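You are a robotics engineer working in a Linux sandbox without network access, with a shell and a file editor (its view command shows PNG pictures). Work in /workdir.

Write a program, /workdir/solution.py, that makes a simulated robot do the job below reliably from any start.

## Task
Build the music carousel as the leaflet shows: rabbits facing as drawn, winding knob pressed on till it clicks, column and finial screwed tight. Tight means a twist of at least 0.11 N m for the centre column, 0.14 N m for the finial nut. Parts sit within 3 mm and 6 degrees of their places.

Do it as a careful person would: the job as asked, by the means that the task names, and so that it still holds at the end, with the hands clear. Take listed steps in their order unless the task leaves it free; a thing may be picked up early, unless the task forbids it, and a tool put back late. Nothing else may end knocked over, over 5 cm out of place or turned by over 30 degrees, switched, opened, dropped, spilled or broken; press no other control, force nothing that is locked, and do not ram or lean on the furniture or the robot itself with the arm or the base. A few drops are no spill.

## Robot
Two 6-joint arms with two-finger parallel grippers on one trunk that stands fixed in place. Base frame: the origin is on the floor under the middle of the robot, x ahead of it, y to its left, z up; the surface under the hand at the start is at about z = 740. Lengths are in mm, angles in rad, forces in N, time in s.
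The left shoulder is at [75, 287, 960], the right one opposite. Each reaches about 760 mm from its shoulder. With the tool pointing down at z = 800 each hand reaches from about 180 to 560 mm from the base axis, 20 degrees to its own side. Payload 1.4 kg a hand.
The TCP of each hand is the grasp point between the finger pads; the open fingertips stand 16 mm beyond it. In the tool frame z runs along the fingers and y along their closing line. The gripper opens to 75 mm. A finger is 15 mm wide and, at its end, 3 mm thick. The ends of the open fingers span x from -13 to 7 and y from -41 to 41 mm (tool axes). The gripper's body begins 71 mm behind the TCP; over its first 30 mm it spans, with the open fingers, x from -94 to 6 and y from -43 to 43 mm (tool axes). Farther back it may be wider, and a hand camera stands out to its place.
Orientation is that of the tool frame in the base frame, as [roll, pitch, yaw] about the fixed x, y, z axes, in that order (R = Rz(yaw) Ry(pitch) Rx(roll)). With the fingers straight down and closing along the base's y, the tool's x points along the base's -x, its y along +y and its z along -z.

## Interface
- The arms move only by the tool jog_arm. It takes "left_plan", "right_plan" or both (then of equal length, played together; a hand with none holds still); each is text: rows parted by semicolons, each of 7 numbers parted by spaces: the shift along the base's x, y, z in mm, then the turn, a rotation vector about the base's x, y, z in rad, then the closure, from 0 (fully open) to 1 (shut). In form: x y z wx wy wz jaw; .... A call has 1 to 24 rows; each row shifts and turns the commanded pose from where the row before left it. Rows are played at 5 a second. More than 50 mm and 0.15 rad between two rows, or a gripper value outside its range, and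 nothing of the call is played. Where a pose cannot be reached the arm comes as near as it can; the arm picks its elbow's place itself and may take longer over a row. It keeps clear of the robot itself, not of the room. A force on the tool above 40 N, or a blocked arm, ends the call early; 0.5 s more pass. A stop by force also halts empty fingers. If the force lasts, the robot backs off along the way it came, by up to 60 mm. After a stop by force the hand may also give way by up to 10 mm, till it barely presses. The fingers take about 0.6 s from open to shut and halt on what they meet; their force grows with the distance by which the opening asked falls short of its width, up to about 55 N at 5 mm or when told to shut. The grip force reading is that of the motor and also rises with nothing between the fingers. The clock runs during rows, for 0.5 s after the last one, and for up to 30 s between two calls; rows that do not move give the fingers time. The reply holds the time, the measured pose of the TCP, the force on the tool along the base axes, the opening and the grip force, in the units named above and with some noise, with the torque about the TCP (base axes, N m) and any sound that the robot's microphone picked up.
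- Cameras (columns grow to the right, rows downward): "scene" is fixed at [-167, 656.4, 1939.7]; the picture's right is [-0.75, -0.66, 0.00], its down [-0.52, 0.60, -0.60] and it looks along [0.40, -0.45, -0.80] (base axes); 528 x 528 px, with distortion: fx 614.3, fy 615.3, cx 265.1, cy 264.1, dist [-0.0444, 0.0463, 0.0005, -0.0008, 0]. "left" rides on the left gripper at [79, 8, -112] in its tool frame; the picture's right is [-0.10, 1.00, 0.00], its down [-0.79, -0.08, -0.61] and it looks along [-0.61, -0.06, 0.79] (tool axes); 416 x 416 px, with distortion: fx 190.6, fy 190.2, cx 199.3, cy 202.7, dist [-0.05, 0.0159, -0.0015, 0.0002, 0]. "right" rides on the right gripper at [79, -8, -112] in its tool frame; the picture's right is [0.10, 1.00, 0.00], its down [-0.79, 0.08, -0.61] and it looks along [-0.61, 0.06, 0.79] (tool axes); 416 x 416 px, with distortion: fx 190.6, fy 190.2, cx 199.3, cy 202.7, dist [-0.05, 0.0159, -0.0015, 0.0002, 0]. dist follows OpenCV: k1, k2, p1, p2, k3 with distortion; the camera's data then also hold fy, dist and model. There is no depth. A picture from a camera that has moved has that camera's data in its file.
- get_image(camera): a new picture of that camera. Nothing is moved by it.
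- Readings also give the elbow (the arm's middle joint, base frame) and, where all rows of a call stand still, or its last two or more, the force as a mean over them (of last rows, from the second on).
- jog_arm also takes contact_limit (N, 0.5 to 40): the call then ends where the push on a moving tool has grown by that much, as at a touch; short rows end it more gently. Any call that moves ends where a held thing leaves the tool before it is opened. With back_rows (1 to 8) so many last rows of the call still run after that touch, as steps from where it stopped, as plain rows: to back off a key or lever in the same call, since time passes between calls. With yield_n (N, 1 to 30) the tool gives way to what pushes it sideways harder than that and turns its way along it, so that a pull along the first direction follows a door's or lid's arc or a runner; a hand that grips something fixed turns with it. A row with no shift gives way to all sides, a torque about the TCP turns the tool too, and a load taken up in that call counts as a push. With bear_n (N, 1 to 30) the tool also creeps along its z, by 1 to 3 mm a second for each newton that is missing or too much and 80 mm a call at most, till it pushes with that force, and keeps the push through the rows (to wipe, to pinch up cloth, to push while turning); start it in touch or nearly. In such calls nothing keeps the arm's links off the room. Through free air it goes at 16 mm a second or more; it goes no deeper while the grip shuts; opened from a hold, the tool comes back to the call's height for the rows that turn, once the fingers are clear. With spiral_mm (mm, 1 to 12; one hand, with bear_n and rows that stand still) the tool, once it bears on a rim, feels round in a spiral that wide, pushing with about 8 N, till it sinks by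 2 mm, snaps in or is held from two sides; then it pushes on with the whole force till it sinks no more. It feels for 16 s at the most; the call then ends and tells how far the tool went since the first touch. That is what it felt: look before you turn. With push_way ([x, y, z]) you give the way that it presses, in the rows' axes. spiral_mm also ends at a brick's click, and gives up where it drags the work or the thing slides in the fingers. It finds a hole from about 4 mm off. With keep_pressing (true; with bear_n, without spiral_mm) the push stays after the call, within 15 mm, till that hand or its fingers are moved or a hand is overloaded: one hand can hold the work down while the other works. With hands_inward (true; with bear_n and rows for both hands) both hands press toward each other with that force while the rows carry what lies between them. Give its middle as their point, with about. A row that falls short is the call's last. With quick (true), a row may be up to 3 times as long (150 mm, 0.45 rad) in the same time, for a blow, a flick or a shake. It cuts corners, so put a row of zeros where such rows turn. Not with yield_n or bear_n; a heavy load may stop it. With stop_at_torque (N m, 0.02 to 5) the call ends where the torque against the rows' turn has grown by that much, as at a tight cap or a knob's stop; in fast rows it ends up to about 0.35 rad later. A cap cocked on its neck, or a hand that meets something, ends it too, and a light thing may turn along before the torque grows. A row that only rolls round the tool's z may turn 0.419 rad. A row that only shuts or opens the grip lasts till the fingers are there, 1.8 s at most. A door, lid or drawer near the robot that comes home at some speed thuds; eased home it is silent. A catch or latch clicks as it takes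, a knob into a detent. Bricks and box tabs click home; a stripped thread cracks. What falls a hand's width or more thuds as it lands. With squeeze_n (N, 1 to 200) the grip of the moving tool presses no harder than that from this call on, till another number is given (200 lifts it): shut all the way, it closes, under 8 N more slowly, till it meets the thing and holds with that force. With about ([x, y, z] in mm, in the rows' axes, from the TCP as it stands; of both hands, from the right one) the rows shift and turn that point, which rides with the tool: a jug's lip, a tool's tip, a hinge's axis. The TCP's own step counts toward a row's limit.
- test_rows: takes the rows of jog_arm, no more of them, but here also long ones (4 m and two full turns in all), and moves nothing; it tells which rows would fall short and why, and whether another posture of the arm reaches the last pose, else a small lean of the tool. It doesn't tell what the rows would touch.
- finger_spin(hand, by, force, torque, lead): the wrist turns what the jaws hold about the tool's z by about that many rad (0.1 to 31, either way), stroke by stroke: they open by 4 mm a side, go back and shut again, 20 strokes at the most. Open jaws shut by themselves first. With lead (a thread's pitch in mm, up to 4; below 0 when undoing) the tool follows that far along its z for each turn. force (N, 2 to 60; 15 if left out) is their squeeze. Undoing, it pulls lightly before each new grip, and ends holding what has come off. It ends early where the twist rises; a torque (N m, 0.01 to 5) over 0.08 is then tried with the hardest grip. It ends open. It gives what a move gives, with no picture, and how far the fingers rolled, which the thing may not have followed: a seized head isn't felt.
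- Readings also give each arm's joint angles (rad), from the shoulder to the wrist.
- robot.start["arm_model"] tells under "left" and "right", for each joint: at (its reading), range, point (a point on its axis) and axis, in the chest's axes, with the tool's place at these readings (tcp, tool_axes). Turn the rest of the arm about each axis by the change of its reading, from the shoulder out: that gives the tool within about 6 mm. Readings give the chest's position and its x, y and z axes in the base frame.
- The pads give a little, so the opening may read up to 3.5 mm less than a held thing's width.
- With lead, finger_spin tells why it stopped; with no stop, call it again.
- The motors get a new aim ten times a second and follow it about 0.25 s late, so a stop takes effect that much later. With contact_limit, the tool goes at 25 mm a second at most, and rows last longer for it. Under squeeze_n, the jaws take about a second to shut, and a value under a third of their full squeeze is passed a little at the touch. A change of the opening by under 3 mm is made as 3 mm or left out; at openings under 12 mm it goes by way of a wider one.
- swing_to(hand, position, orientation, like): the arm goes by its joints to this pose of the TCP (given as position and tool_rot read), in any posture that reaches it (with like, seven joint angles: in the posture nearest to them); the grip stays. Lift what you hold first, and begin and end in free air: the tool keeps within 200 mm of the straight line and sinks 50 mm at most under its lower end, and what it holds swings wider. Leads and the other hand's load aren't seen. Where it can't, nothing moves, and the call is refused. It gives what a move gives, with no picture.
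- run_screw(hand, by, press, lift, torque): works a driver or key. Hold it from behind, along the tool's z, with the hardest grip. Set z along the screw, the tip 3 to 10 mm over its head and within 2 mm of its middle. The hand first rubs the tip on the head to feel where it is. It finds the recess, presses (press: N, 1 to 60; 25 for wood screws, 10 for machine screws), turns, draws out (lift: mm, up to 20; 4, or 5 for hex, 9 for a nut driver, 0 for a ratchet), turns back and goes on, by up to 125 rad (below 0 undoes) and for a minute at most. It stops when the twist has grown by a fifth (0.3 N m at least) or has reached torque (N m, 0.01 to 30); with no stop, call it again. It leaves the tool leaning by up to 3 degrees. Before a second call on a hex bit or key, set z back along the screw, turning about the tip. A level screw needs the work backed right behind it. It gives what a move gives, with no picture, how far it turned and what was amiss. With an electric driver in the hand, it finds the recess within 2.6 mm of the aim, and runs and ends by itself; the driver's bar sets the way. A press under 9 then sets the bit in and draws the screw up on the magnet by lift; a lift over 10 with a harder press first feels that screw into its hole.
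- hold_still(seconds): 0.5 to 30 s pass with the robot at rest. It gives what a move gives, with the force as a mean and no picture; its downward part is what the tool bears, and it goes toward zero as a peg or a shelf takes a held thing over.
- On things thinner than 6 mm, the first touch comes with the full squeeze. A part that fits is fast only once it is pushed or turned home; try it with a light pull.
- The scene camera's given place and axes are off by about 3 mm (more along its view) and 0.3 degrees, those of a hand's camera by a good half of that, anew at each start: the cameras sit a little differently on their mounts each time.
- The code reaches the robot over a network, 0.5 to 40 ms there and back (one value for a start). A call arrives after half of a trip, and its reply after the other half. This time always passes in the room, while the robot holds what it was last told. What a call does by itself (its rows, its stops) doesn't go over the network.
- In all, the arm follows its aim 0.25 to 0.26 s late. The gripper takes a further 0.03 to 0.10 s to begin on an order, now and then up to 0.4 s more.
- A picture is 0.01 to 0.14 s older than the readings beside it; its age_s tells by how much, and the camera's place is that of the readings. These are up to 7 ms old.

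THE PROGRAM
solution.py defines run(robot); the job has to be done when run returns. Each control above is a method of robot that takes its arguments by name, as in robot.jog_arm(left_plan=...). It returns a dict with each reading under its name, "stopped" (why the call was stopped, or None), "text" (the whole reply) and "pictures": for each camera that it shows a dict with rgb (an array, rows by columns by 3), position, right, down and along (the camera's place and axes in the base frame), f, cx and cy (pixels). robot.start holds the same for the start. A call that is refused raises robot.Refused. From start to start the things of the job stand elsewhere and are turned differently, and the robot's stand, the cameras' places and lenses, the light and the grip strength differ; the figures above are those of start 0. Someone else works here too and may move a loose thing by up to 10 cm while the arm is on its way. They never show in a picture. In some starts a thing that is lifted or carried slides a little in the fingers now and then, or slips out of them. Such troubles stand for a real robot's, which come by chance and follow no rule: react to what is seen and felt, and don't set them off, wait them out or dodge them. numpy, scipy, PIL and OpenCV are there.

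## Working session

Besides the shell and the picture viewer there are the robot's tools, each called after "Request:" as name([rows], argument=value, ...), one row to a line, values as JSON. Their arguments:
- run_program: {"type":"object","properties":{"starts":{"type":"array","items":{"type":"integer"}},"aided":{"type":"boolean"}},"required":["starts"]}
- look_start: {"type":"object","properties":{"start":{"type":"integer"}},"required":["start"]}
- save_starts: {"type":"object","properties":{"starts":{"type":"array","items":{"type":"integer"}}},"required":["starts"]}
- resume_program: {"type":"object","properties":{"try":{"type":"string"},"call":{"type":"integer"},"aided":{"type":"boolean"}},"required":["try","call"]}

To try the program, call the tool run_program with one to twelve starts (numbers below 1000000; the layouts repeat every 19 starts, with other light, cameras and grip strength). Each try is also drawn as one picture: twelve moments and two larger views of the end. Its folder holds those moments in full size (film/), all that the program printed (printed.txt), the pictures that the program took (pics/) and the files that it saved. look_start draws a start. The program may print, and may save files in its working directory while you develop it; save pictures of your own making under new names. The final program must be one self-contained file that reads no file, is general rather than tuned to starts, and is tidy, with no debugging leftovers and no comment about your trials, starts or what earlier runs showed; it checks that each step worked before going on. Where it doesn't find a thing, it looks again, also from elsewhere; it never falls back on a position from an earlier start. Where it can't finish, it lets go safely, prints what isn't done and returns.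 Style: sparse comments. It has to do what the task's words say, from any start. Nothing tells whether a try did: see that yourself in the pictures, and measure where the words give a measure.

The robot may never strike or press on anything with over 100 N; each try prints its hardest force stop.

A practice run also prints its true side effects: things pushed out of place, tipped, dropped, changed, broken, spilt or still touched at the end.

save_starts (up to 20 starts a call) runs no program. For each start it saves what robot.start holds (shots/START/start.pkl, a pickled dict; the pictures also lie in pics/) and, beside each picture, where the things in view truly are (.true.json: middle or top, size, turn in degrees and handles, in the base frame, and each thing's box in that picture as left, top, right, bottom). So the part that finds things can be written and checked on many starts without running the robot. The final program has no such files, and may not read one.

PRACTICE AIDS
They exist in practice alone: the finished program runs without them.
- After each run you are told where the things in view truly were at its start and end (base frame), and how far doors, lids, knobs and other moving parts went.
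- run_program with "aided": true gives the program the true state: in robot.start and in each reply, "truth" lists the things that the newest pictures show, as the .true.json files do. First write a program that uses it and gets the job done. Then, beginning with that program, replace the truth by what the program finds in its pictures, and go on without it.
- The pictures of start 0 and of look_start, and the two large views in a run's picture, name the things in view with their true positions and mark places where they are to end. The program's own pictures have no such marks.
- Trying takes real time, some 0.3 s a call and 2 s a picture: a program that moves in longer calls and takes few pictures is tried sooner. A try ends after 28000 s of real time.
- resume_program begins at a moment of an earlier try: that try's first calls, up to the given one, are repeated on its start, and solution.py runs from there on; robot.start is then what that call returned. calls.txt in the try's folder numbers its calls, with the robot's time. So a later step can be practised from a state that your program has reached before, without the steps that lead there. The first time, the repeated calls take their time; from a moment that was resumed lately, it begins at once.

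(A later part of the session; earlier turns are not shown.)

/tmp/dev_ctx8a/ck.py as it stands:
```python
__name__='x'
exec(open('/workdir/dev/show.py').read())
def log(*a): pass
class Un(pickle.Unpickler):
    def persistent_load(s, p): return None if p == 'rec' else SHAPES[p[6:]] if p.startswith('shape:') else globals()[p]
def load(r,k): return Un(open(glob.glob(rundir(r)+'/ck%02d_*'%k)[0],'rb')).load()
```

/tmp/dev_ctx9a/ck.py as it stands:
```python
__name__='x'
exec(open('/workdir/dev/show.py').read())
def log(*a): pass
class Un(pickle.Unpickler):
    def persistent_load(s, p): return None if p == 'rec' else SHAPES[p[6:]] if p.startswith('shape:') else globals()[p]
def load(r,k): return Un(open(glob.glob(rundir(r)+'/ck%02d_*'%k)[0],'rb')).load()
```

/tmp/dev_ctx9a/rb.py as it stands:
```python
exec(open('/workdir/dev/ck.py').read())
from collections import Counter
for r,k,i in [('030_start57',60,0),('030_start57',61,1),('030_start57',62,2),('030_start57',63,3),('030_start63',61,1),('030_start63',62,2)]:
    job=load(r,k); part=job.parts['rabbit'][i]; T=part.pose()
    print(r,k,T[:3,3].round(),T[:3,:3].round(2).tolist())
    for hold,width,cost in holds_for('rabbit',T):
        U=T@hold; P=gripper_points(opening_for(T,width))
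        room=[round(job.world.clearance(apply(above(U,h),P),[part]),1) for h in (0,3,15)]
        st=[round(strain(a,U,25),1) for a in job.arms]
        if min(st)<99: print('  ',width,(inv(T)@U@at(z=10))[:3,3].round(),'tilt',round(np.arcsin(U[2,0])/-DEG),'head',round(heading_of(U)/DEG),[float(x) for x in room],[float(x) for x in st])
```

```bash
cd /workdir && sed -n 290,466p dev/p8_job.py; cat dev/p9_run.py
```

```text
    def confirm(self, arm, part):
        """Checks that a part is where it's expected. It, or its tray, may have been pushed a little."""
        self.world.loosen(part, spread(1, yaw=1))
        view = self.look(arm)
        sight = (view, arm.camera, arm.gripper)
        log("seen", part.kind, part.seen, part.shown, Comparison(view, arm, part).presence(part.pose()))
        if part.seen < 0.4 and part.parent in self.bodies:
            self.world.recheck(*sight, part.parent, spread(8, yaw=3), 1.25)
        if part.seen < 0.4 and not self.world.recheck(*sight, part, spread(6, yaw=10), 1.6):
            if Comparison(view, arm, part).presence(part.pose()) < (0.3 if part.seen < 0.15 else 0):
                raise Trouble(f"the {part.kind} isn't where it was")

    def take(self, part, way):
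        _, arm, hold, width, _ = way

        def goal(height=0.0):
            return above(part.pose() @ hold, height)
        outline = apply(part.pose(), part.shape.outline) - goal()[:3, 3]
        clear = outline[np.hypot(*outline.T[:2]) < 50, 2].max() + TIP
        self.ready(arm, part.pose()[:3, 3])
        arm.jaw = 1 - opening_for(part.pose(), width) / 75
        self.travel(arm, goal(clear + 30))
        self.confirm(arm, part)
        if strain(arm, goal(), 10) == np.inf:
            raise Trouble(f"the {part.kind} is out of reach")
        self.settle(arm, lambda: goal(clear + 4), PADS, 3.5, 10)
        self.align(arm, lambda: goal(0.5), PADS, 1.4)
        arm.grip(0, HOLDS[part.kind][3])
        if abs(arm.opening - width + 1) > 3:
            raise Trouble(f"the {part.kind} isn't between the fingers")
        self.world.loosen(part, spread(0.7, tilt=1 if part.kind == "pole" else 0.2, yaw=1))
        arm.imprint = Imprint(arm.look(), arm.camera.pose(), self.world.things + arm.gripper, part)
        local, planned = inv(arm.pose()) @ part.pose(), inv(hold)
        log("grip", arm.opening, width, gap(local, planned) * [1, 1, 1, 57, 57, 57], part.seen)
        local = pose(rot(gap(local, planned)[3:] * [0, 1, 0]) @ planned[:3, :3], local[:3, 3])
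        local[1, 3] = planned[1, 3]
        self.origins[part] = Thing("seat", part.parent, part.local)
        self.world.put(part, arm, local, np.array([0.3, 0.2, 0.3, 0.5 * DEG, 0.8 * DEG, 1.0 * DEG]), PADS)
        arm.held, arm.width = part, arm.opening

    def release(self, arm, parent, local, sigma):
        arm.relax()
        part, arm.held = arm.held, None
        self.world.put(part, parent, local, sigma)
        arm.grip(opening_after(part.kind, arm.opening))

    def draw_case(self, case):
        """Slides the case, by a wall, to where the hands can stand upright over it."""
        T, trays = self.case.pose(), self.bodies[1:]
        outline = self.case.shape.outline[::3] * [1, 1, 0] + [0, 0, 8]

        def effort(p):
            far = [min(max(norm((tray.pose()[:3, 3] - base_of(arm))[:2]) - 450, 0) ** 2 / 4
                       + max(norm(p - base_of(arm)[:2]) - 385, 0) ** 2 for arm in self.arms) for tray in trays]
            return far[0] + 2 * far[1] + 3 * norm(p - T[:2, 3])
        spots = [np.array([x, y]) for x in np.arange(335, 470, 15) for y in T[1, 3] + np.arange(-120, 121, 10)]
        for spot in sorted(spots, key=effort):
            if effort(spot) > effort(T[:2, 3]) - 1500:
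                return
            if all(self.world.clearance(apply(at(*(spot + u * (T[:2, 3] - spot)), TABLE, yaw_of(T)), outline)
                                        + [0, 0, 2], [self.case]) > 9 for u in (0, 0.2, 0.4, 0.6)):
                break
        log("spot", spot)
        goal = Thing("seat", None, at(*spot, TABLE, yaw_of(T)))
        way = self.choose(self.case, T, [goal], 40)
        arm, hold = way.arm, way.hold
        if not arm:
            raise Trouble("the case is out of reach")
        self.take(self.case, way)
        arm.touching = True
        arm.line(goal.pose() @ hold, 12)
        beyond = np.clip(gap(goal.pose() @ hold, arm.pose())[:2], -25, 25)
        arm.line(at(*beyond) @ goal.pose() @ hold, 8)
        self.set_down_case(arm)
        arm.line(above(arm.pose(), 70), 14)
        self.look(arm)
        log("case", self.case.pose()[:3, 3], yaw_of(self.case.pose()) / DEG, self.case.seen)

    def set_down_case(self, arm):
        T = upright(self.case.pose())
        T[2, 3] = TABLE
        self.release(arm, None, T, spread(4, yaw=3))

    # -------- fitting a part

    def unsettle(self, base):
        """Allows for the play of what takes a part. The turntable turns and rocks at a touch."""
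        if base:
            self.world.loosen(base, spread(0.2, 0.1, 1, 1.8) if base.kind == "turntable" else spread(0.12, yaw=0.07))

    def carry(self, part, way, entry):
        _, arm, hold, _, seat = way
        log("way", part.kind, way.cost, arm.hand, *[np.r_[np.arcsin((T @ hold)[2, 0]) / -DEG, joints(arm.hand, T @ hold)].round(1)
                                                     for T in (part.pose(), seat.pose())])
        self.take(part, way)
        arm.line(above(arm.pose(), 22), 6)
        self.look(arm)
        log("held", part.seen, part.shown, gap(part.local, inv(hold)) * [1, 1, 1, 57, 57, 57], arm.opening)
        self.world.loosen(part, CREEP, PADS)
        self.unsettle(seat.parent)
        self.world.loosen(self.case, spread(0.5, yaw=0.3))
        self.travel(arm, above(seat.pose() @ inv(part.local), entry + 20))
        self.look(arm)
        log("held", part.seen, part.shown, gap(part.local, inv(hold)) * [1, 1, 1, 57, 57, 57], arm.opening)

    def insert(self, arm, seat, entry, down):
        """Lowers the held part into its seat. Where it catches, it is jiggled, or lifted and aimed anew."""
        part = arm.held
        nose = (*HOLDS[part.kind][1], 0)
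        level, arm.clicked = entry, False

        def goal(height, x=0.0, y=0.0, turn=0.0):
            heading = at(yaw=heading_of(arm.pose()))
            shift = at(*apply(heading, [x, y, height]))
            return shift @ seat.pose() @ at(*nose) @ at(yaw=turn * DEG) @ inv(at(*nose)) @ inv(part.local)

        def miss():
            return apply(part.pose(), nose) - apply(seat.pose(), nose)
        for tries, aim in enumerate(AIMS):
            point, deep = apply(part.local, nose), max(level - 10, -1.5)
            self.align(arm, lambda: goal(level + 4, *aim), point, 0.9)
            arm.line(goal(deep, *aim), 1.7, point)
            log("entered", miss(), "level", level)
            if miss()[2] > max(level - 4, down / 2):
                arm.touching, deep = True, max(miss()[2] - 6, -4)
                arm.follow([(arm.solve(goal(deep, 3 * np.cos(a), 3 * np.sin(a)), point), np.zeros(6))
                            for a in np.arange(12) * np.pi / 4] + [(arm.solve(goal(deep), point), np.zeros(6))])
                arm.touching = False
                log("jiggled", miss())
            if deep > -1.5 and miss()[2] < level - 3.5:
                arm.line(goal(-1.5), 4, point, push=1)
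            self.world.loosen(part, CREEP, PADS)
            self.unsettle(seat.parent)
            self.look(arm)
            log("down", miss(), part.seen, seat.parent and (gap(seat.parent.local, at())[3:] / DEG, round(float(seat.parent.seen), 2)))
            if miss()[2] < down + min(0.4 * tries, 1.2) and norm(miss()[:2]) < 4:
                return
            level = min(miss()[2] + 2, entry) if down < miss()[2] and norm(miss()[:2]) < 4 else entry
            self.world.loosen(part, SLIDE / 4, PADS)
            self.unsettle(seat.parent)
            arm.line(above(arm.pose(), level + 4 - miss()[2]), 4, point)
        raise Trouble(f"the {part.kind} doesn't go in")

    def press_home(self, arm):
        T, point = arm.pose(), arm.held.local[:3, 3]
        arm.grip(0, 60)
        arm.touching = True
        for force in (9, 15, 21, 26, 30, 33):
            if not arm.clicked:
                arm.line(T, 2, point, push=force, rest=2)
                log("press", force, gap(arm.pose(), T)[:3], arm.force())
        arm.relax()

    def straighten(self, arm, table):
        """Turns the turntable back square with the case, by the pole that is held in it."""
        turn = yaw_of(table.local)
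        if abs(turn) > 2.5 * DEG:
            pivot, arm.touching = at(*table.pose()[:3, 3]), True
            arm.line(pivot @ at(yaw=-turn) @ inv(pivot) @ arm.pose(), 1.5)
            self.world.put(table, table.parent, at(*table.local[:3, 3], turn / 3), spread(0.3, 0.3, 1, 2.5))
            self.look(arm)
            log("straightened", turn / DEG, yaw_of(table.local) / DEG)

    def leave(self, arm, seat, down):
        """Lets go, and checks that the part has stayed in its seat."""
        part, local = arm.held, upright(seat.local)
        self.release(arm, seat.parent, local, spread(0.5, down / 2, 1.5, 2.5))
        arm.line(above(arm.pose(), 45), 9)
        self.unsettle(seat.parent)
        view = self.look(arm)
        if part.seen < 0.5:
            log("aside", part.seen, part.shown, Comparison(view, arm, part).presence(part.pose()))
            self.travel(arm, self.beside(arm, part))
            view = self.look(arm)
        if part.seen < 0.5:
            self.world.recheck(view, arm.camera, arm.gripper, part, spread(2.5, 4, 6, 8), 1.5, 0.5)
        off = gap(part.local, local)


def run(robot):
    job = Job(robot)
    steps = list(job.steps())
    try:
        job.survey()
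        while steps:
            job.attempt(*steps[0])
            steps.pop(0)
        job.overview()
        print("The carousel is built.")
    except (Trouble, robot.Refused) as trouble:
        print(f"Stopped, as {trouble}. Not done: {', '.join(part.kind for _, part, *_ in steps)}.")
        job.withdraw()
```

```bash
cd /workdir && cat dev/p7_arm.py dev/devhook.py dev/build.py
```

```text
# ---------------------------------------------------------------- arms

FRICTION = np.array([1.5, 5, 3.5, 2, 2.3, 2]) / 1000
# The true joint angles differ from the readings by a fixed part, a wandering part, flex under weight and backlash.
FIXED, WANDER = np.array([20, 20, 20, 35, 35, 35]) / 1000, np.array([2, 2, 2, 4, 4, 4]) / 1000
FLEX, BACKLASH = np.array([0, 1, 1, 4, 4, 0]) / 1000, np.array([1.5, 0.3, 0.3, 1, 1.5, 1.5]) / 1000
PLAY = 0.0025
PADS = (0, 0, 10)


class Trouble(Exception):
    pass


class Arm:
    """An arm with its camera. Poses are true ones: the readings, corrected by what the pictures have shown."""
    ESTIMATES = ("errors",)

    def __init__(self, robot, world, hand):
        self.robot, self.world, self.hand, side = robot, world, hand, SIDE[hand]
        self.errors = np.r_[np.zeros(18), PLAY, np.zeros(5)]
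        world.enrol(self, np.r_[FIXED, WANDER, FLEX, BACKLASH])
        self.play, self.lead, self.travelled = np.zeros((3, 6))
        self.q, self.held, self.imprint, self.width, self.jaw = None, None, None, 0.0, 0.0
        self.touching = self.clicked = False
        self.fingers = [Thing("finger", self, at(), finger_shape(s, s != side)) for s in (-1, 1)]
        self.gripper = self.fingers + [Thing("palm", self, at(), palm_shape(side))]
        self.read(robot.start)
        self.command = forward(hand, self.q)
        self.mount = inv(self.command) @ View(robot.start["pictures"][hand]).given
        self.camera = world.enrol(Thing("camera", self, self.mount), spread(1.4, 1.4, 0.2, 0.2))

    def terms(self, q, play):
        return np.hstack([np.eye(6), np.eye(6), np.diag(weight_torques(self.hand, q)), -np.diag(play)])

    def angles(self):
        return self.q + self.basis @ self.errors

    def pose(self):
        return forward(self.hand, self.angles())

    def shift(self, d):
        self.errors = self.errors + d

    def twists(self, size):
        M = np.zeros((6, size))
        M[:, self.index] = jacobian(self.hand, self.angles(), np.zeros(3)) @ self.basis
        return M

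    def played(self, play, step):
        return np.clip(play + step / PLAY, -1, 1)

    def note(self, q):
        if self.q is not None:
            self.play = self.played(self.play, q - self.q)
            self.travelled = self.travelled + np.abs(q - self.q)
        self.q, self.basis = q, self.terms(q, self.play)

    def read(self, reply):
        self.reply, self.opening = reply, reply[self.hand + "_opening"]
        R = Rotation.from_euler("xyz", reply[self.hand + "_tool_rot"]).as_matrix()
        self.note(joints(self.hand, pose(R, reply[self.hand + "_position"])))
        for finger, side in zip(self.fingers, (-1, 1)):
            finger.local = at(0, side * self.opening / 2)
        self.clicked |= any(line.startswith("heard") and ("snap" in line or "click" in line)
                            for line in reply["text"].splitlines())

    def look(self, calibrate=False, ignored=None):
        view = View(self.robot.get_image(camera=self.hand)["pictures"][self.hand])
        self.note(joints(self.hand, view.given @ inv(self.mount)))
        keep = np.ones(24)
        keep[6:12] = np.exp(-norm(self.travelled) / 1.5 - 0.004)
        self.world.evolve(self, keep, np.r_[np.zeros(6), WANDER, np.zeros(12)] * np.sqrt(1 - keep ** 2))
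        self.errors, self.travelled = self.errors * keep, np.zeros(6)
        if self.held:
            down = unit(-self.pose()[2, :3] * [1, 0, 1])
            slide = self.imprint.slide(view, down @ self.mount[:3, :3])
            if slide:
                log("SLID", self.held.kind, slide)
                self.held.shift(np.r_[slide * down, 0, 0, 0])
                self.world.loosen(self.held, spread(0.2, 0.6, 0.5), PADS)
        if calibrate:
            self.world.observe(view, self.camera, self.gripper, self.gripper)
        self.world.observe(view, self.camera, [t for t in self.world.things if t is not ignored], self.gripper)
        return view

    def trim(self, excess):
        """Learns by how much the joints trail their command, unless the tool is held up by something."""
        miss = jacobian(self.hand, self.q)[:3] @ excess
        share = 0.1 if -unit(miss) @ self.force() > 3 else 1 if norm(miss) > 2 else 0.6
        self.command = forward(self.hand, joints(self.hand, self.command) - share * excess)

    def follow(self, path, rest=1, **options):
        """Plays a row for each set of true joint angles, leading each joint by its friction and by the load."""
        rows, before, play = [], self.q, self.play
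        lag = joints(self.hand, self.command) - self.lead - before
        excess = lag - np.clip(lag, -FRICTION, FRICTION)
        if path and not self.touching:
            self.trim(excess)
        lag -= excess
        for goal, load in path:
            moving = goal - before - self.terms(goal, play) @ self.errors
            play = self.played(play, moving * (1 + 3 * (np.abs(moving) > 0.001)))
            q = goal - self.terms(goal, play) @ self.errors
            lag, before = np.clip(lag + 2 * (q - before), -FRICTION, FRICTION), q
            self.lead = jacobian(self.hand, q).T @ load / STIFFNESS
            d = gap(forward(self.hand, np.clip(q + lag + self.lead, LOW - 0.07, HIGH + 0.07)), self.command)
            pieces = int(max(norm(d[:3]) / 49, norm(d[3:]) / 0.147)) + 1
            for _ in range(pieces):
                rows.append(np.r_[np.round(d[:3] / pieces, 1), np.round(d[3:] / pieces, 3)])
                self.command = nudged(self.command, rows[-1])
        return self.play_rows(rows + [np.zeros(6)] * rest, **options)

    def play_rows(self, rows, **options):
        """Whether the rows were played to their end, and not stopped by the twist."""
        cause = ""
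        for i in range(0, len(rows), 24):
            plan = ";".join(" ".join(f"{v:.3f}" for v in (*row, self.jaw)) for row in rows[i:i + 24])
            self.read(self.robot.jog_arm(**{self.hand + "_plan": plan}, **options))
            cause = self.reply["stopped"] or "out of reach" * ("out of reach" in self.reply["text"])
            if cause:
                self.command, self.lead = forward(self.hand, self.q), np.zeros(6)
                break
        if self.held and (self.opening < self.width / 2 or "left the tool" in cause):
            part, self.held = self.held, None
            self.world.put(part, None, part.pose(), np.zeros(6))
            raise Trouble(f"the {part.kind} has slipped out")
        if cause and "torque" not in cause:
            raise Trouble(f"the {self.hand} arm was stopped: {cause}")
        return not cause

    def solve(self, T, point):
        """Joint angles for T. A small step sideways is left to the wrist, as the first joint has backlash."""
        q, first = reach(self.hand, T, point), self.angles()[0]
        if abs(q[0] - first) < 0.004:
            J = jacobian(self.hand, q, apply(T, point)) * np.array([1, 1, 1, 8, 8, 8])[:, None]
            q += np.r_[1, -np.linalg.lstsq(J[:, 1:], J[:, 0], rcond=None)[0]] * (first - q[0])
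        return q

    def straight(self, start, T, pace, point=PADS, push=0.0):
        """A straight path at about pace mm a row, which ends pushing down with a force."""
        d = gap(T, start)
        count = int(max(norm(d[:3]), norm(d[3:]) * 250) / pace) + 1
        load = np.r_[0, 0, -push, np.cross(T[:3, :3] @ point, [0, 0, -push])]
        return [(self.solve(nudged(start, d * u), point), load * u) for u in np.arange(1, count + 1) / count]

    def arc(self, a, b):
        """A path between two sets of joint angles that starts and ends gently."""
        d = gap(forward(self.hand, b), forward(self.hand, a))
        count = int(max(norm(d[:3]) / 28, np.abs(b - a).max() / 0.085, norm(d[3:]) / 0.085)) + 2
        return [(a + (b - a) * u, np.zeros(6)) for u in (1 - np.cos(np.pi * np.arange(1, count + 1) / count)) / 2]

    def line(self, T, pace=12.0, point=PADS, push=0.0, rest=1):
        self.follow(self.straight(self.pose(), T, pace, point, push), rest)

    def relax(self):
        self.touching = False
        self.line(self.pose())

    def grip(self, opening, squeeze=25):
        self.jaw = float(np.clip(1 - opening / 75, 0, 1))
        self.follow([], 2, squeeze_n=squeeze)

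    def force(self):
        return np.array(self.reply[self.hand + "_contact_force"])

    def twist(self):
        """The mean torque about the vertical that the resting tool bears."""
        readings = []
        for _ in range(3):
            self.read(self.robot.hold_still(seconds=0.5))
            readings.append(self.reply[self.hand + "_moment"][2])
        return np.mean(readings)


# ================= dev only
import pickle, time, sys, os, traceback
np.set_printoptions(precision=2, suppress=True, linewidth=220)
CFG = @CFG@
class Rec:
    def __init__(s, r):
        s.r, s.start, s.n, s.f, s.t0, s.t = r, r.start, CFG.get('call', 0), open('calls.pkl', 'wb'), time.time(), 0
        s.Refused = r.Refused
        pickle.dump((0, 'start', {}, r.start, None), s.f)
    def __getattr__(s, name):
        if name.startswith('__'): raise AttributeError(name)
        def call(**kw):
            if name == 'jog_arm' and CFG.get('drop') and JOB:
                for a in JOB[0].arms:
                    key, p = a.hand + '_plan', a.held
                    if key in kw and p and p.kind != 'case' and DROP.get(id(p), 0) is not None and (CFG['drop'] == 'all' or p.kind.split()[-1] in CFG['drop']):
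                        rows = kw[key].split(';'); k = DROP.setdefault(id(p), int(RNG.integers(4, 13)))
                        DROP[id(p)] -= len(rows)
                        if k < len(rows):
                            DROP[id(p)] = None; log('DROPPING', p.kind, 'row', k, 'of', len(rows), p.pose()[:3, 3])
                            rows[k:] = [r.rsplit(' ', 1)[0] + ' %.3f' % (1 - (a.width + 12) / 75) for r in rows[k:]]
                            rest, rows = rows[k + 4:], rows[:k + 4]
                            call(**dict(kw, **{key: ';'.join(rows)}))
                            if len(rows) - k < 4: call(**{key: ';'.join(['0 0 0 0 0 0 %.3f' % (1 - (a.width + 12) / 75)] * 3)})
                            rep = call(**{key: ';'.join(['0 0 %d 0 0 0 %.3f' % (8, 1 - (a.width + 12) / 75)] * 5 + ['0 0 0 0 0 0 1'] * 5)})
                            return dict(rep, stopped='the held thing left the tool')
            s.n += 1
            rep = getattr(s.r, name)(**kw)
            s.t = rep.get('time_s', s.t)
            slim = dict(rep)
            if slim.get('pictures'):
                slim['pictures'] = {k: dict(p, rgb=cv2.imencode('.png', np.asarray(p['rgb'], np.uint8))[1]) for k, p in rep['pictures'].items()}
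            cmd = {a.hand: (a.command, a.lead) for a in JOB[0].arms} if JOB else None
            pickle.dump((s.n, name, kw, slim, cmd), s.f); s.f.flush()
            odd = [l for l in rep['text'].split('\n') if l and not l.startswith(('left_', 'right_', 'chest', 'time_s')) and 'joints allow' not in l and 'head pan' not in l]
            if name != 'get_image' and (rep.get('stopped') or odd): log('>>', name, rep.get('stopped'), odd)
            return rep
        return call
DROP, RNG = {}, np.random.default_rng()
JOB, REC, LOGF = [], [], open('log.txt', 'w')
def log(*a):
    print('[%d %.0fs]' % (REC[0].n, REC[0].t), *[round(float(x), 2) if isinstance(x, (float, np.floating)) else x for x in a], flush=True, file=LOGF)
def state():
    j = JOB[0]
    return dict(things=[(t.kind, t.pose(), t.seen, t.shown) for t in j.world.things],
                arms={a.hand: dict(q=a.q, errors=a.errors, play=a.play, cam=a.camera.pose(), tool=a.pose(), mount=a.camera.local, opening=a.opening, held=j.world.things.index(a.held) if a.held else None) for a in j.arms})
_observe = World.observe
OBS = []
def _obs(self, view, camera, wanted, screens=()):
    before = camera.pose(); t0 = time.time()
    r = _observe(self, view, camera, wanted, screens)
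    if JOB:
        if not OBS: OBS.append(open('obs.pkl', 'wb'))
        pickle.dump((REC[0].n, getattr(camera.parent, 'hand', 'scene'), before, camera.pose(), state(), time.time() - t0), OBS[0]); OBS[0].flush()
    return r
World.observe = _obs
_recheck = World.recheck
def _rech(self, view, camera, *a):
    r = _recheck(self, view, camera, *a)
    pickle.dump((REC[0].n, getattr(camera.parent, 'hand', 'scene'), camera.pose(), camera.pose(), state(), 0), OBS[0]); OBS[0].flush()
    return r
World.recheck = _rech
class Pk(pickle.Pickler):
    def persistent_id(s, o):
        if isinstance(o, Rec): return 'rec'
        if isinstance(o, type) and o.__name__ in ('Job', 'Arm', 'World', 'Thing', 'Shape', 'View', 'Imprint'): return o.__name__
        for k, v in SHAPES.items():
            if o is v: return 'shape:' + k
class Un(pickle.Unpickler):
    def persistent_load(s, p): return REC[0] if p == 'rec' else SHAPES[p[6:]] if p.startswith('shape:') else globals()[p]
def checkpoint(k):
    with open('ck%02d_%d.pkl' % (k, REC[0].n), 'wb') as f: Pk(f).dump(JOB[0])
def run(robot):
    REC.append(Rec(robot))
    try:
        if 'ck' in CFG:
            job = Un(open(CFG['ck'], 'rb')).load(); JOB.append(job)
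            for a in job.arms: a.width = getattr(a, 'width', 0)
            job.origins = getattr(job, 'origins', {})
        else:
            job = Job(REC[0]); JOB.append(job); job.survey()
        if CFG.get('pre'): exec(CFG['pre'], dict(globals(), job=job))
        for k, (step, *args) in enumerate(job.steps()):
            if k < CFG.get('first', 0): continue
            if k > CFG.get('last', 99): break
            checkpoint(k); log('==== step', k, step.__name__, getattr(args[0], 'kind', '') if args else '', 'real %.0f' % (time.time() - REC[0].t0))
            try: job.attempt(step, *args)
            except Trouble as t:
                if not (CFG.get('drop') and args[0].kind in ('tree', 'knob', 'rabbit', 'pole')): raise
                log('GIVEN UP', t); print('given up', t); checkpoint(50 + k)
                for a in job.arms: job.back_off(a)
        checkpoint(k + (k <= CFG.get('last', 99)))
        if k == 19: job.overview()
        if CFG.get('extra'): exec(CFG['extra'], dict(globals(), job=job)); checkpoint(99)
    except Exception:
        print(traceback.format_exc().splitlines()[-1][:90]); log(traceback.format_exc())
        if JOB:
            checkpoint(98)
            for c in ('scene', 'left', 'right'): REC[0].get_image(camera=c)
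    log('end real %.0f' % (time.time() - REC[0].t0))
# build.py [last=K] [from=RUN:STEP] [extra=file] | final
import sys,glob,re
a=dict(x.split('=',1) if '=' in x else (x,1) for x in sys.argv[1:]); cfg={}
src=''.join(open(f).read() for f in sorted(glob.glob('/workdir/dev/p[0-9]_*.py')))
if 'last' in a: cfg['last']=int(a['last'])
if 'extra' in a: cfg['extra']=open(a['extra']).read()
if 'pre' in a: cfg['pre']=open(a['pre']).read()
if 'from' in a:
    r,k=a['from'].split(':'); f=glob.glob('/workdir/runs/%s*/ck%02d_*.pkl'%(r,int(k)))[0]
    cfg.update(ck=f,first=int(k),call=int(f[:-4].split('_')[-1])); print('resume',f.split('/')[-2],'call',cfg['call'])
if 'drop' in a: cfg['drop']=a['drop']
if 'call' in a: cfg['call']=int(a['call'])
if 'first' in a: cfg['first']=int(a['first'])
if 'final' in a:
    import ast
    drop=set()
    for n in ast.walk(ast.parse(src)):
        if isinstance(n,ast.Expr) and isinstance(n.value,ast.Call) and getattr(n.value.func,'id','')=='log': drop|=set(range(n.lineno,n.end_lineno+1))
    src=''.join(l for i,l in enumerate(src.splitlines(True),1) if i not in drop)
else: src+=open('/workdir/dev/devhook.py').read().replace('@CFG@',repr(cfg))
compile(src,'s','exec'); open('/workdir/solution.py','w').write(src)
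```

```bash
cd /workdir && cat dev/p5_world.py dev/p6_find.py
```

```text
# ---------------------------------------------------------------- where things are

def spread(xy, z=0.03, tilt=0.02, yaw=0.0):
    """Standard deviations of a pose, from millimetres and degrees."""
    return np.array([xy, xy, z, tilt * DEG, tilt * DEG, yaw * DEG])


class Thing:
    """A part or a camera. Its pose is held in the frame of what carries it."""
    ESTIMATES = ("parent", "local", "shown", "seen")

    def __init__(self, kind, parent, local, shape=None):
        self.kind, self.parent, self.local, self.shape = kind, parent, local, shape or SHAPES.get(kind)
        self.index = np.arange(0)
        self.shown, self.seen = 0.0, 0.0

    def pose(self):
        return self.local if self.parent is None else self.parent.pose() @ self.local

    def shift(self, d):
        self.local = nudged(self.local, d)

    def rides_on(self, other):
        return self is other or isinstance(self.parent, Thing) and self.parent.rides_on(other)

    def twists(self, size):
        """The motion about the base's origin for a unit change of each estimated number."""
        M = np.zeros((6, size)) if self.parent is None else self.parent.twists(size)
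        if len(self.index):
            R = np.eye(3) if self.parent is None else self.parent.pose()[:3, :3]
            M[:, self.index] = np.block([[R, np.cross(self.pose()[:3, 3], R.T).T], [np.zeros((3, 3)), R]])
        return M


class World:
    """One Kalman filter over the things, the cameras and the arms' errors, fed with edges."""

    def __init__(self):
        self.nodes, self.things, self.cov = [], [], np.zeros((0, 0))
        self.random = np.random.default_rng(0)

    def enrol(self, node, sigma):
        node.index = len(self.cov) + np.arange(len(sigma))
        self.cov = block_diag(self.cov, np.diag(np.square(sigma)))
        self.nodes.append(node)
        if getattr(node, "shape", None):
            self.things.append(node)
        return node

    def loosen(self, thing, sigma, pivot=None):
        """Allows for a shift, and for a turn about a pivot given in the carrier's frame."""
        A = np.diag(sigma)
        if pivot is not None:
            A[:3, 3:] = np.cross(A[3:, 3:], thing.local[:3, 3] - pivot).T
        self.cov[np.ix_(thing.index, thing.index)] += A @ A.T

    def put(self, thing, parent, local, sigma, pivot=None):
        thing.parent, thing.local = parent, local
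        self.cov[thing.index] = self.cov[:, thing.index] = 0
        self.loosen(thing, sigma, pivot)

    def rest(self, part, T, sigma):
        """Takes a loose part to be at T, or just above or below that where it would rest on something."""
        P = apply(T, part.shape.outline)
        foot = P[P[:, 2] < P[:, 2].min() + 1].mean(0)
        others = [(thing.shape, thing.pose()) for thing in self.things if thing is not part]
        air = trace(others, at(*foot[:2], P[:, 2].min() + 6), np.array([[0, 0, -1.0]]))[0][0] - 6
        if abs(air) < 5:
            T, sigma = above(T, -air), sigma * [1, 1, 0.3 if lies(T) else 0.1, 1, 1, 1]
        self.put(part, None, T, sigma, foot)

    def evolve(self, node, keep, sigma):
        """Lets a node's numbers fade to a share of themselves and take on new noise."""
        self.cov[node.index] *= keep[:, None]
        self.cov[:, node.index] *= keep
        self.cov[node.index, node.index] += np.square(sigma)

    def shift(self, d):
        for node in self.nodes:
            if d[node.index].any():
                node.shift(d[node.index])

    def linearise(self, view, camera, things, wanted):
        """The edges to expect, and how their pixels move with the estimated numbers."""
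        eye, items = camera.pose(), [(t.shape, t.pose()) for t in things]
        e = Edges(view, eye, items, [things.index(t) for t in wanted])
        size = len(self.cov)
        J, own = np.zeros((len(e.uv), 2, size)), camera.twists(size)
        for k in np.unique(e.item):
            m = e.item == k
            P = apply(items[k][1], e.point[m])
            g = np.stack([view.project(apply(inv(eye), P + 0.01 * d)) - e.uv[m] for d in np.eye(3)], -1) / 0.01
            J[m] = np.concatenate([g, np.cross(P[:, None], g)], -1) @ (things[k].twists(size) - own)
        return e, J

    def search(self, view, e, J):
        """The likeliest change of the estimate, where it's too unsure for the edges to be matched at once."""
        values, vectors = np.linalg.eigh(self.cov)
        root = vectors * np.sqrt(np.maximum(values, 0))
        share = e.trust / np.sqrt(20 + np.bincount(e.item, e.trust)[e.item])
        chosen = self.random.choice(len(share), min(260, len(share)), False, share / share.sum())
        few, A = e.subset(chosen), (J[chosen] @ root).reshape(-1, len(root))
        _, sizes, ways = np.linalg.svd(A / np.sqrt(len(chosen)), full_matrices=False)
        count = min(8, (sizes > 0.8).sum())
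        if count == 0 or sizes[0] < 1.5:
            return np.zeros(len(root))
        sizes, ways = sizes[:count], ways[:count]
        A = A @ ways.T
        Z = self.random.normal(size=(int(min(6000, 100 * np.prod(1 + sizes[:3] / 2))), count)) * 1.3
        Z[0] = 0
        for pixels in (3.0, 2.0, 1.3, 0.8, 0.5, 0):
            merit = np.concatenate([few.score(view, few.uv + (z @ A.T).reshape(len(z), -1, 2)).sum(1)
                                    for z in np.array_split(Z, len(Z) // 300 + 1)]) - 0.5 * (Z ** 2).sum(1)
            best = Z[np.argsort(-merit)[:16]]
            Z = np.vstack([best, np.repeat(best, 25, 0)
                           + self.random.normal(size=(25 * len(best), count)) * np.minimum(pixels / sizes, 0.7)])
        return root @ ways.T @ best[0]

    def observe(self, view, camera, wanted, screens=()):
        """Fits the estimate to a picture, and notes for each thing how much of it showed and matched."""
        things = self.things + list(screens)
        for thing in wanted:
            thing.shown = thing.seen = 0.0
        e, J = self.linearise(view, camera, things, wanted)
        if e.trust.sum() < 5:
            return
        moved = self.search(view, e, J)
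        self.shift(moved)
        belief = np.ones(len(things))
        for reach in (4.0, 3.0, 2.0):
            e, J = self.linearise(view, camera, things, wanted)
            offset, weight = e.match(view, e.uv, reach)
            J = np.einsum("ni,nik->nk", e.normal, J)
            active = np.nonzero(np.abs(J).sum(0) > 1e-6)[0]
            J, P = J[:, active], self.cov[:, active]
            counted = weight * belief[e.item] / (1 + np.bincount(e.item, weight)[e.item] / 60) / 0.5 ** 2
            miss = offset
            for _ in range(5):
                w = counted / (1 + (miss / (0.3 * reach)) ** 2)
                H = J.T @ (J * w[:, None])
                gain = P @ np.linalg.inv(np.eye(len(active)) + H @ P[active])
                total = gain @ (J.T @ (w * (offset + J @ moved[active])))
                miss = offset - J @ (total - moved)[active]
            self.shift(total - moved)
            moved = total
            shown = np.bincount(e.item, e.trust, len(things))
            seen = np.bincount(e.item, weight * (np.abs(miss) < 1.1), len(things)) / (shown + 1e-6)
            belief = np.clip((seen - 0.12) / 0.2, 0, 1)
        self.cov = self.cov - gain @ H @ P.T
        self.cov = (self.cov + self.cov.T) / 2
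        for thing, a, b in zip(things, shown, seen):
            if thing in wanted:
                thing.shown, thing.seen = a, b

    def family(self, body):
        return [thing for thing in self.things if thing.rides_on(body)]

    def matched(self, body):
        """How much edge of a thing and its load the last picture should have shown, and how much it did."""
        return np.array([(t.shown, t.shown * t.seen) for t in self.family(body)]).sum(0)

    def save(self):
        return self.cov.copy(), [{name: getattr(node, name) for name in node.ESTIMATES} for node in self.nodes]

    def restore(self, saved):
        self.cov = saved[0].copy()
        for node, values in zip(self.nodes, saved[1]):
            vars(node).update(values)

    def recheck(self, view, camera, screens, body, sigma, gain, least=0.35, pivot=None):
        """Tries whether a thing has moved by about sigma, and keeps that if gain times as much of it then fits."""
        saved, (expected, before), was = self.save(), self.matched(body), body.local
        self.loosen(body, sigma, pivot)
        self.observe(view, camera, self.family(body), screens)
        shown, seen = self.matched(body)
        better = seen > max(gain * before + 2, least * max(shown, 0.8 * expected))
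        log("  moved" if better else "  stays", body.kind, before, seen, shown, gap(body.local, was) * [1, 1, 1, 57, 57, 57])
        if not better:
            self.restore(saved)
        return better

    def clearance(self, P, skip=()):
        """How near the points come to the table, to the robot's body or to a thing."""
        least = min(P[:, 2].min() - TABLE, (P[:, ::2] - PLATFORM).max(1).min())
        for thing in self.things:
            if thing not in skip:
                Q = apply(inv(thing.pose()), P)
                middle, radius = thing.shape.ball
                Q = Q[np.linalg.norm(Q - middle, axis=1) < radius + min(least, 40)]
                if len(Q):
                    least = min(least, thing.shape.distance(Q).min())
        return least


# ---------------------------------------------------------------- finding things

CELL = 4.0
GRID = np.stack(np.meshgrid(np.arange(100, 860, CELL), np.arange(-1050, 1050, CELL), indexing="ij"), -1)

# How a part may come to lean or lie when it has fallen.
TIPS = dict.fromkeys(("movement", "tree", "knob", "column", "pole", "finial"), [(0.4, 0), (np.pi / 2, 0)])
TIPS["rabbit"] = [(0.4, 0), (1.65, 0), (-1.65, 0), (0, 1.8), (0, -1.8)]


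def tints(rgb):
    """Log red and log blue against green, and log brightness."""
    c = np.log(np.asarray(rgb, np.float32) + 6)
    return np.stack([c[..., 0] - c[..., 1], c[..., 2] - c[..., 1], c.mean(-1)], -1)


def materials(t):
    """How much each pixel looks like the table, a tray, the deck and the case."""
    kinds = ((PINE, (0.07, 0.1, 0.5)), (BLUE, (0.1, 0.13, 0.7)), (GREEN, (0.15, 0.2, 0.6)),
             (np.multiply(WALNUT, 0.8), (0.13, 0.2, 0.5)))
    return [np.exp(-0.5 * (((t - tints(c)) / width) ** 2).sum(-1) ** 2 / 4).astype(np.float32) for c, width in kinds]


def table_map(view, camera, height):
    """The materials that a picture shows over the grid, at a height above the table."""
    P = apply(inv(camera), np.dstack([GRID, np.full(GRID.shape[:2], TABLE + height)]))
    uv = view.project(P)
    shown = view.inside(uv, 1) & (P[..., 2] > 0.6 * np.hypot(P[..., 0], P[..., 1]))
    t = tints(sample(view.rgb, uv))
    wood = shown & (GRID[..., 0] > 210) & (t[..., 0] - t[..., 1] > 0.33) & (t[..., 2] > np.median(t[shown, 2]) - 0.3)
    if wood.sum() < 200:
        return np.zeros((4, *shown.shape), np.float32)
    return np.array(materials(t - np.median(t[wood], 0) + tints(PINE))) * shown


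def table_ends(cameras):
    """How far to each side the table is seen to reach. Beyond that there may be a wall."""
    shown = np.max([table_map(view, camera, 0).sum(0) for view, camera in cameras], 0)
    near = (GRID[:, 0, 0] > 220) & (GRID[:, 0, 0] < 560)
    ys = np.r_[0, GRID[0, :, 1][(shown[near] > 0.8).mean(0) > 0.3]]
    return {"left": ys.max(), "right": -ys.min()}


def locate(family, cameras):
    """The pose at which the case or a tray, with its load, best fits the pictures."""
    items = [(t.shape, at(z=TABLE) @ inv(family[0].pose()) @ t.pose()) for t in family]
    kinds = [t.kind for t in family]
    height, half = (8, 60) if kinds[0] != "case" else (45 if "deck" in kinds else 20, 34)
    maps = np.mean([table_map(view, camera, height) for view, camera in cameras], 0)
    u = np.arange(-half, half + 1) * CELL
    X, Y = np.meshgrid(u, u, indexing="ij")
    rays = unit(np.c_[X.ravel(), Y.ravel(), np.full(X.size, -5000.0)])
    _, colour, who = trace(items, at(z=TABLE + 5000), rays)
    body = (who >= 0).reshape(X.shape).astype(np.uint8)
    near = cv2.dilate(body, np.ones((9, 9))) > 0
    drawn = np.array(materials(tints(colour).reshape(*X.shape, 3))) * near
    stencils = (2 * drawn - drawn.sum(0)).astype(np.float32)
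    best = (-np.inf, None)
    for yaw in np.arange(-140, -39, 3.0):
        turn = cv2.getRotationMatrix2D((half, half), yaw, 1)
        fit = sum(cv2.matchTemplate(m, cv2.warpAffine(s, turn, X.shape), cv2.TM_CCORR) for m, s in zip(maps, stencils))
        i, j = np.unravel_index(fit.argmax(), fit.shape)
        if fit[i, j] > best[0]:
            best = fit[i, j], at(*GRID[i + half, j + half], TABLE, yaw * DEG)
    return best[1]


class Comparison:
    """A hand camera's picture held against how the known things would look without one of them."""
    WIDTH = np.array([0.14, 0.2, 0.5])
    SHADOW = np.array([0.6, 0.57, 0.53])

    def __init__(self, view, arm, part):
        self.view, self.camera, self.kind, self.shape = view, arm.camera.pose(), part.kind, part.shape
        self.eye, *self.screens = (Thing(t.kind, None, t.pose(), t.shape) for t in (arm.camera, *arm.gripper))
        things = [thing for thing in arm.world.things if thing is not part] + self.screens
        self.uv = np.stack(np.meshgrid(*(np.arange(1, n - 1, 1.5) for n in view.size)), -1)
        self.rays = view.rays(self.uv.reshape(-1, 2))
        self.far, self.behind, who = trace([(t.shape, t.pose()) for t in things], self.camera, self.rays)
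        self.hits = apply(self.camera, self.rays * self.far[:, None])
        on_table = (self.hits[:, 0] > 205) & ((self.hits[:, 0] < 660) | (who >= 0))
        plain = np.array([t.kind not in ("canopy", "finger", "palm") for t in things] + [True])[who]
        self.valid = (self.far < 500) & on_table & plain
        rgb = sample(view.rgb, self.uv).reshape(-1, 3) + 1
        self.glare = rgb[:, :2].min(1) > 240
        if self.valid.any():
            rgb *= np.median((self.behind / rgb)[self.valid], 0)
        for k in np.nonzero(np.bincount(who[self.valid] + 1) > 800)[0] - 1:
            self.behind[who == k] *= np.median((rgb / self.behind)[self.valid & (who == k)], 0)
        self.tints = tints(rgb)
        self.unlike = self.distance(self.behind)

    def distance(self, colour, pixels=slice(None)):
        """How unlike a colour the pixels are, whether that is lit or lies in a shadow."""
        lit, dark = (np.linalg.norm((self.tints[pixels] - tints(colour * light)) / self.WIDTH, axis=1)
                     for light in (1, self.SHADOW))
        return np.minimum(lit, dark + 0.2)

    def evidence(self, T):
        """From -1 to 1 for each pixel that the part would cover at T: whether it looks like the part."""
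        middle, radius = self.shape.ball
        o = apply(inv(self.camera) @ T, middle)
        i = np.nonzero(o @ o - (self.rays @ o) ** 2 < radius ** 2)[0]
        far, colour, who = trace([(self.shape, T)], self.camera, self.rays[i])
        shown = (who == 0) & (far < self.far[i]) & ~self.glare[i]
        i, colour = i[shown], colour[shown]
        like = np.minimum(self.distance(colour, i), self.distance(0.75 * colour + 0.25 * self.behind[i], i))
        return np.clip(np.minimum(self.unlike[i], 3) - like, -1, self.valid[i])

    def presence(self, T):
        evidence = self.evidence(T)
        return evidence.mean() if len(evidence) > 8 else 0.0

    def mask(self):
        """The pixels that have one of the part's colours and that nothing known explains."""
        colours = {tuple(c[6:]) for c in self.shape.cones} | {tuple(c) for _, c in self.shape.hulls}
        like = np.min([self.distance(share * 0.85 * np.array(c) + (1 - share) * self.behind)
                       for c in colours for share in (1, 0.75)], 0)
        behind = self.behind.reshape(*self.uv.shape[:2], 3)
        unlike = np.min([self.distance(np.roll(behind, (i, j), (0, 1)).reshape(-1, 3))
                         for i in (-1, 0, 1) for j in (-1, 0, 1)], 0)
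        mask = self.valid & (like < 2) & (unlike > like + 0.5)
        return cv2.morphologyEx(mask.reshape(behind.shape[:2]).astype(np.uint8), cv2.MORPH_OPEN, np.ones((2, 2)))

    def patches(self):
        """For each patch of the mask: the ray to it, the height behind it and its area."""
        count, labels = cv2.connectedComponents(cv2.dilate(self.mask(), np.ones((3, 3))))
        for k in range(1, count):
            i = np.nonzero(labels.ravel() == k)[0]
            area = ((1.5 * self.far[i] / self.view.f[0]) ** 2 * self.rays[i, 2] ** 3).sum()
            yield self.camera[:3, :3] @ unit(self.rays[i].mean(0)), np.percentile(self.hits[i, 2], 40), area

    def resting(self, ray, floor, heading, tip):
        """The poses, with the part tipped over by a turn, in which it best explains a patch."""
        eye, (middle, radius) = self.camera[:3, 3], self.shape.ball
        guesses = []
        for yaw in np.arange(0, 360, 15) * DEG:
            R = rot([0, 0, heading + yaw]) @ rot([*tip, 0])
            centre = eye + ray * (floor - ((self.shape.outline - middle) @ R[2]).min() - eye[2]) / ray[2]
            T = pose(R, centre - R @ middle)
            guesses.append((self.evidence(T).sum() * (1 if any(tip) else 1 + 0.05 * np.cos(yaw)), T))
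        ways = np.diag([radius, radius, 0, 0, 0, 1])[[0, 1, 5]]
        return [polished([self], T, middle, ways, (0.3, 0.15, 0.15, 0.07, 0.04))
                for _, T in sorted(guesses, key=lambda g: -g[0])[:3 if norm(tip) > 1 else 2]]

    def guesses(self, places):
        """Where the picture may show the part, the likeliest first: near one of the places, or on a patch."""
        ways = np.diag([15, 15, 0, 1, 1, 0])[[0, 1, 3, 4]]
        found = [polished([self], T, np.zeros(3), ways, (0.15, 0.1, 0.05, 0.03)) for T in places]
        for ray, floor, _ in sorted(self.patches(), key=lambda patch: -patch[2])[:3]:
            for tip in [(0, 0)] + TIPS.get(self.kind, []):
                found += self.resting(ray, floor, yaw_of(places[0]), tip)
        return sorted((T for T in found if merit([self], T) > 8 and self.presence(T) > 0.25),
                      key=lambda T: -merit([self], T))


def merit(comparisons, T):
    return sum(comparison.evidence(T).sum() for comparison in comparisons)


def polished(comparisons, T, pivot, ways, steps):
    """T, nudged about a pivot along the ways for as long as that fits the pictures better."""
    for step in steps:
        centre = at(*apply(T, pivot))
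        tries = [centre @ nudged(at(), sign * step * way) @ inv(centre) @ T for way in ways for sign in (-1, 1)]
        T = max([T] + tries, key=lambda U: merit(comparisons, U))
    return T


def alike(A, B, middle, within):
    """Whether two poses put a part in about the same place, pointing the same way."""
    return norm(apply(A, middle) - apply(B, middle)) < within and norm(gap(A, B)[3:]) < within / 20


def identify(world, part, comparisons, guesses):
    """Of the guesses, the pose that fits several pictures best, or None if the pictures don't bear it out."""
    (middle, radius), tried, results = part.shape.ball, [], []
    for T in sorted(guesses, key=lambda T: -merit(comparisons, T)):
        if any(alike(T, U, middle, 10) for U in tried) or sum(lies(U) == lies(T) for U in tried) > 2 + 3 * lies(T):
            continue
        tried.append(T)
        T = polished(comparisons, T, middle, np.diag([radius, radius, radius, 1, 1, 1]), (0.15, 0.1, 0.1, 0.05, 0.05))
        for width in (1, 0.5):
            world.rest(part, T, width * spread(2.5, 2.5, 4, 5))
            fits = []
            for c in comparisons:
                world.observe(c.view, c.eye, [part], c.screens)
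                fits.append((part.shown, part.seen))
            T = part.pose()
        scores = [min(seen, 0.7) + c.presence(T) for c, (shown, seen) in zip(comparisons, fits) if shown > 4]
        worth = merit(comparisons, T) + sum(3 * shown * (seen - 0.4) for shown, seen in fits)
        log("  guess", apply(T, middle).round(), round(lean(T) / DEG), round(yaw_of(T) / DEG), merit(comparisons, T), worth, np.array(scores), np.array(fits)[:, 1])
        sunk = apply(T, part.shape.outline)[:, 2].min() < TABLE - 5
        if len(scores) > 1 and sorted(scores)[-2] > 0.5 and np.mean(scores) > 0.58 and not sunk:
            results.append((worth * (1 if lies(T) else 1.1 + 0.08 * np.cos(gap(T, guesses[0])[5])), T))
    return max(results, key=lambda result: result[0], default=(0, None))[1]


class Imprint:
    """How a held part looks from the hand's camera, which stays the same unless the part slides."""
    SLIDES = np.r_[0, np.arange(-5, 14.1, 0.5)]

    def __init__(self, view, camera, things, part):
        corners = np.clip(view.project(apply(inv(camera) @ part.pose(), part.shape.outline)), 8, view.size - 8)
        uv = np.stack(np.meshgrid(*map(np.arange, np.floor(corners.min(0)), corners.max(0) + 1)), -1)
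        rays = view.rays(uv.reshape(-1, 2))
        far, _, who = trace([(t.shape, t.pose()) for t in things], camera, rays)
        inner = cv2.erode((who == things.index(part)).reshape(uv.shape[:2]).astype(np.uint8), np.ones((3, 3)))
        self.points = (rays * far[:, None])[inner.ravel() > 0]
        self.marks = self.texture(view, self.points)

    @staticmethod
    def texture(view, points):
        t = tints(view.rgb)
        t -= cv2.GaussianBlur(t, (1, 0), 0, sigmaY=2.5)
        return np.tanh(sample(t, view.project(points)) / (0.07, 0.125, 0.225))

    def slide(self, view, way):
        """How far the part has slid along a way, in the camera's axes, since the last picture."""
        found = self.texture(view, self.points + self.SLIDES[:, None, None] * way)
        sizes = np.sqrt((found ** 2).sum((1, 2)) * (self.marks ** 2).sum()) + 1e-6
        misfit = 1.03 - (found * self.marks).sum((1, 2)) / sizes
        slide = self.SLIDES[misfit.argmin()]
        if abs(slide) < 1.5 or misfit[0] < 1.4 * misfit.min():
            return 0.0
        self.points = self.points + slide * way
        return slide
```

```bash
cd /workdir && cat dev/pi.py dev/rb.py; ls runs | tail -30; python dev/pi.py pole 029 2>&1 | grep -i jig | cut -c1-260 | head -20
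```

```text
# pi.py kind RUN... : insertion histories
import sys,glob,re
kind=sys.argv[1]
for d in [d for r in sys.argv[2:] for d in sorted(glob.glob('/workdir/runs/%s*'%r))]:
    out=[];cur=None
    for l in open(d+'/log.txt'):
        m=re.search(r'\] way (\w+( gear)?) ',l)
        if m:
            cur=[] if m[1]==kind else None
            if cur is not None:
                t=re.findall(r'\[([^\]]+)\]',l)[-1].split(); cur.append('t%d'%round(float(t[0]))); out.append(cur)
        if cur is None: continue
        m=re.search(r'\] (entered|jiggled|down) \[([^\]]+)\]',l)
        if m:
            z=float(m[2].split()[2]); cur.append({'entered':'e','jiggled':'j','down':'='}[m[1]]+'%.0f'%z)
        if 'TROUBLE' in l: cur.append('!'+l.split()[-1]); cur=None
        elif 'SLID' in l: cur.append('S')
    print(d.split('/')[-1],' | '.join(''.join(c) for c in out))
# rb.py RUN:K:kind:i ... : the plan for a part as it lay at a checkpoint
exec(open('/workdir/dev/ck.py').read())
def trial(job,part):
    step,_,parent,local=[s for s in job.steps() if s[1] is part][0]; out=[]
    def tilt(U): return '%d'%(np.sign(-U[2,0])*(180-lean(U)/DEG))
    def put_by(part,way):
        out.append('(%.1f %s w%.0f %s>%s %s %s %s)'%(way.cost,way.arm.hand[0],way.width,tilt(part.pose()@way.hold),tilt(way.seat.pose()@way.hold),'L' if lies(way.seat.pose()) else 'U',way.seat.parent.kind,way.seat.local[:2,3].round().astype(int).tolist())); job.world.rest(part,way.seat.pose(),np.zeros(6))
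    class Done(Exception): pass
    def carry(part,way,entry): put_by(part,way); raise Done
    job.put_by=put_by; job.carry=carry; t=time.time()
    try: step(part,parent,local)
    except Done: pass
    except Trouble as e: out.append(str(e))
    return ' '.join(out)+' %.0fs'%(time.time()-t)
if not os.environ.get('LIB'):
  for a in sys.argv[1:]:
    r,k,kind,i=a.split(':'); job=load(r,int(k)); part=job.parts[kind][int(i)]; T=part.pose()
    print(a,T[:3,3].round(),T[2,:3].round(2),trial(job,part))
    if os.environ.get('V'):
      for hold,width,cost in holds_for(kind,T):
        U=T@hold; P=gripper_points(opening_for(T,width))
        room=[round(job.world.clearance(apply(above(U,h),P),[part]),1) for h in (0,3,15)]
        st=[round(strain(a,U,25),1) for a in job.arms]
        if min(st)<99: print('  ',width,(inv(T)@U@at(z=10))[:3,3].round(),'tilt',round(np.arcsin(U[2,0])/-DEG),'head',round(heading_of(U)/DEG),[float(x) for x in room],[float(x) for x in st])
024_start5
024_start7
024_start8
025_start10
025_start13
025_start15
025_start2
025_start20
025_start4
025_start6
025_start9
026_start2
027_start2
028_start2
029_start30
029_start33
029_start35
029_start36
029_start37
029_start38
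029_start41
029_start42
029_start43
029_start45
029_start46
029_start53
030_start57
030_start60
030_start63
030_start65
```

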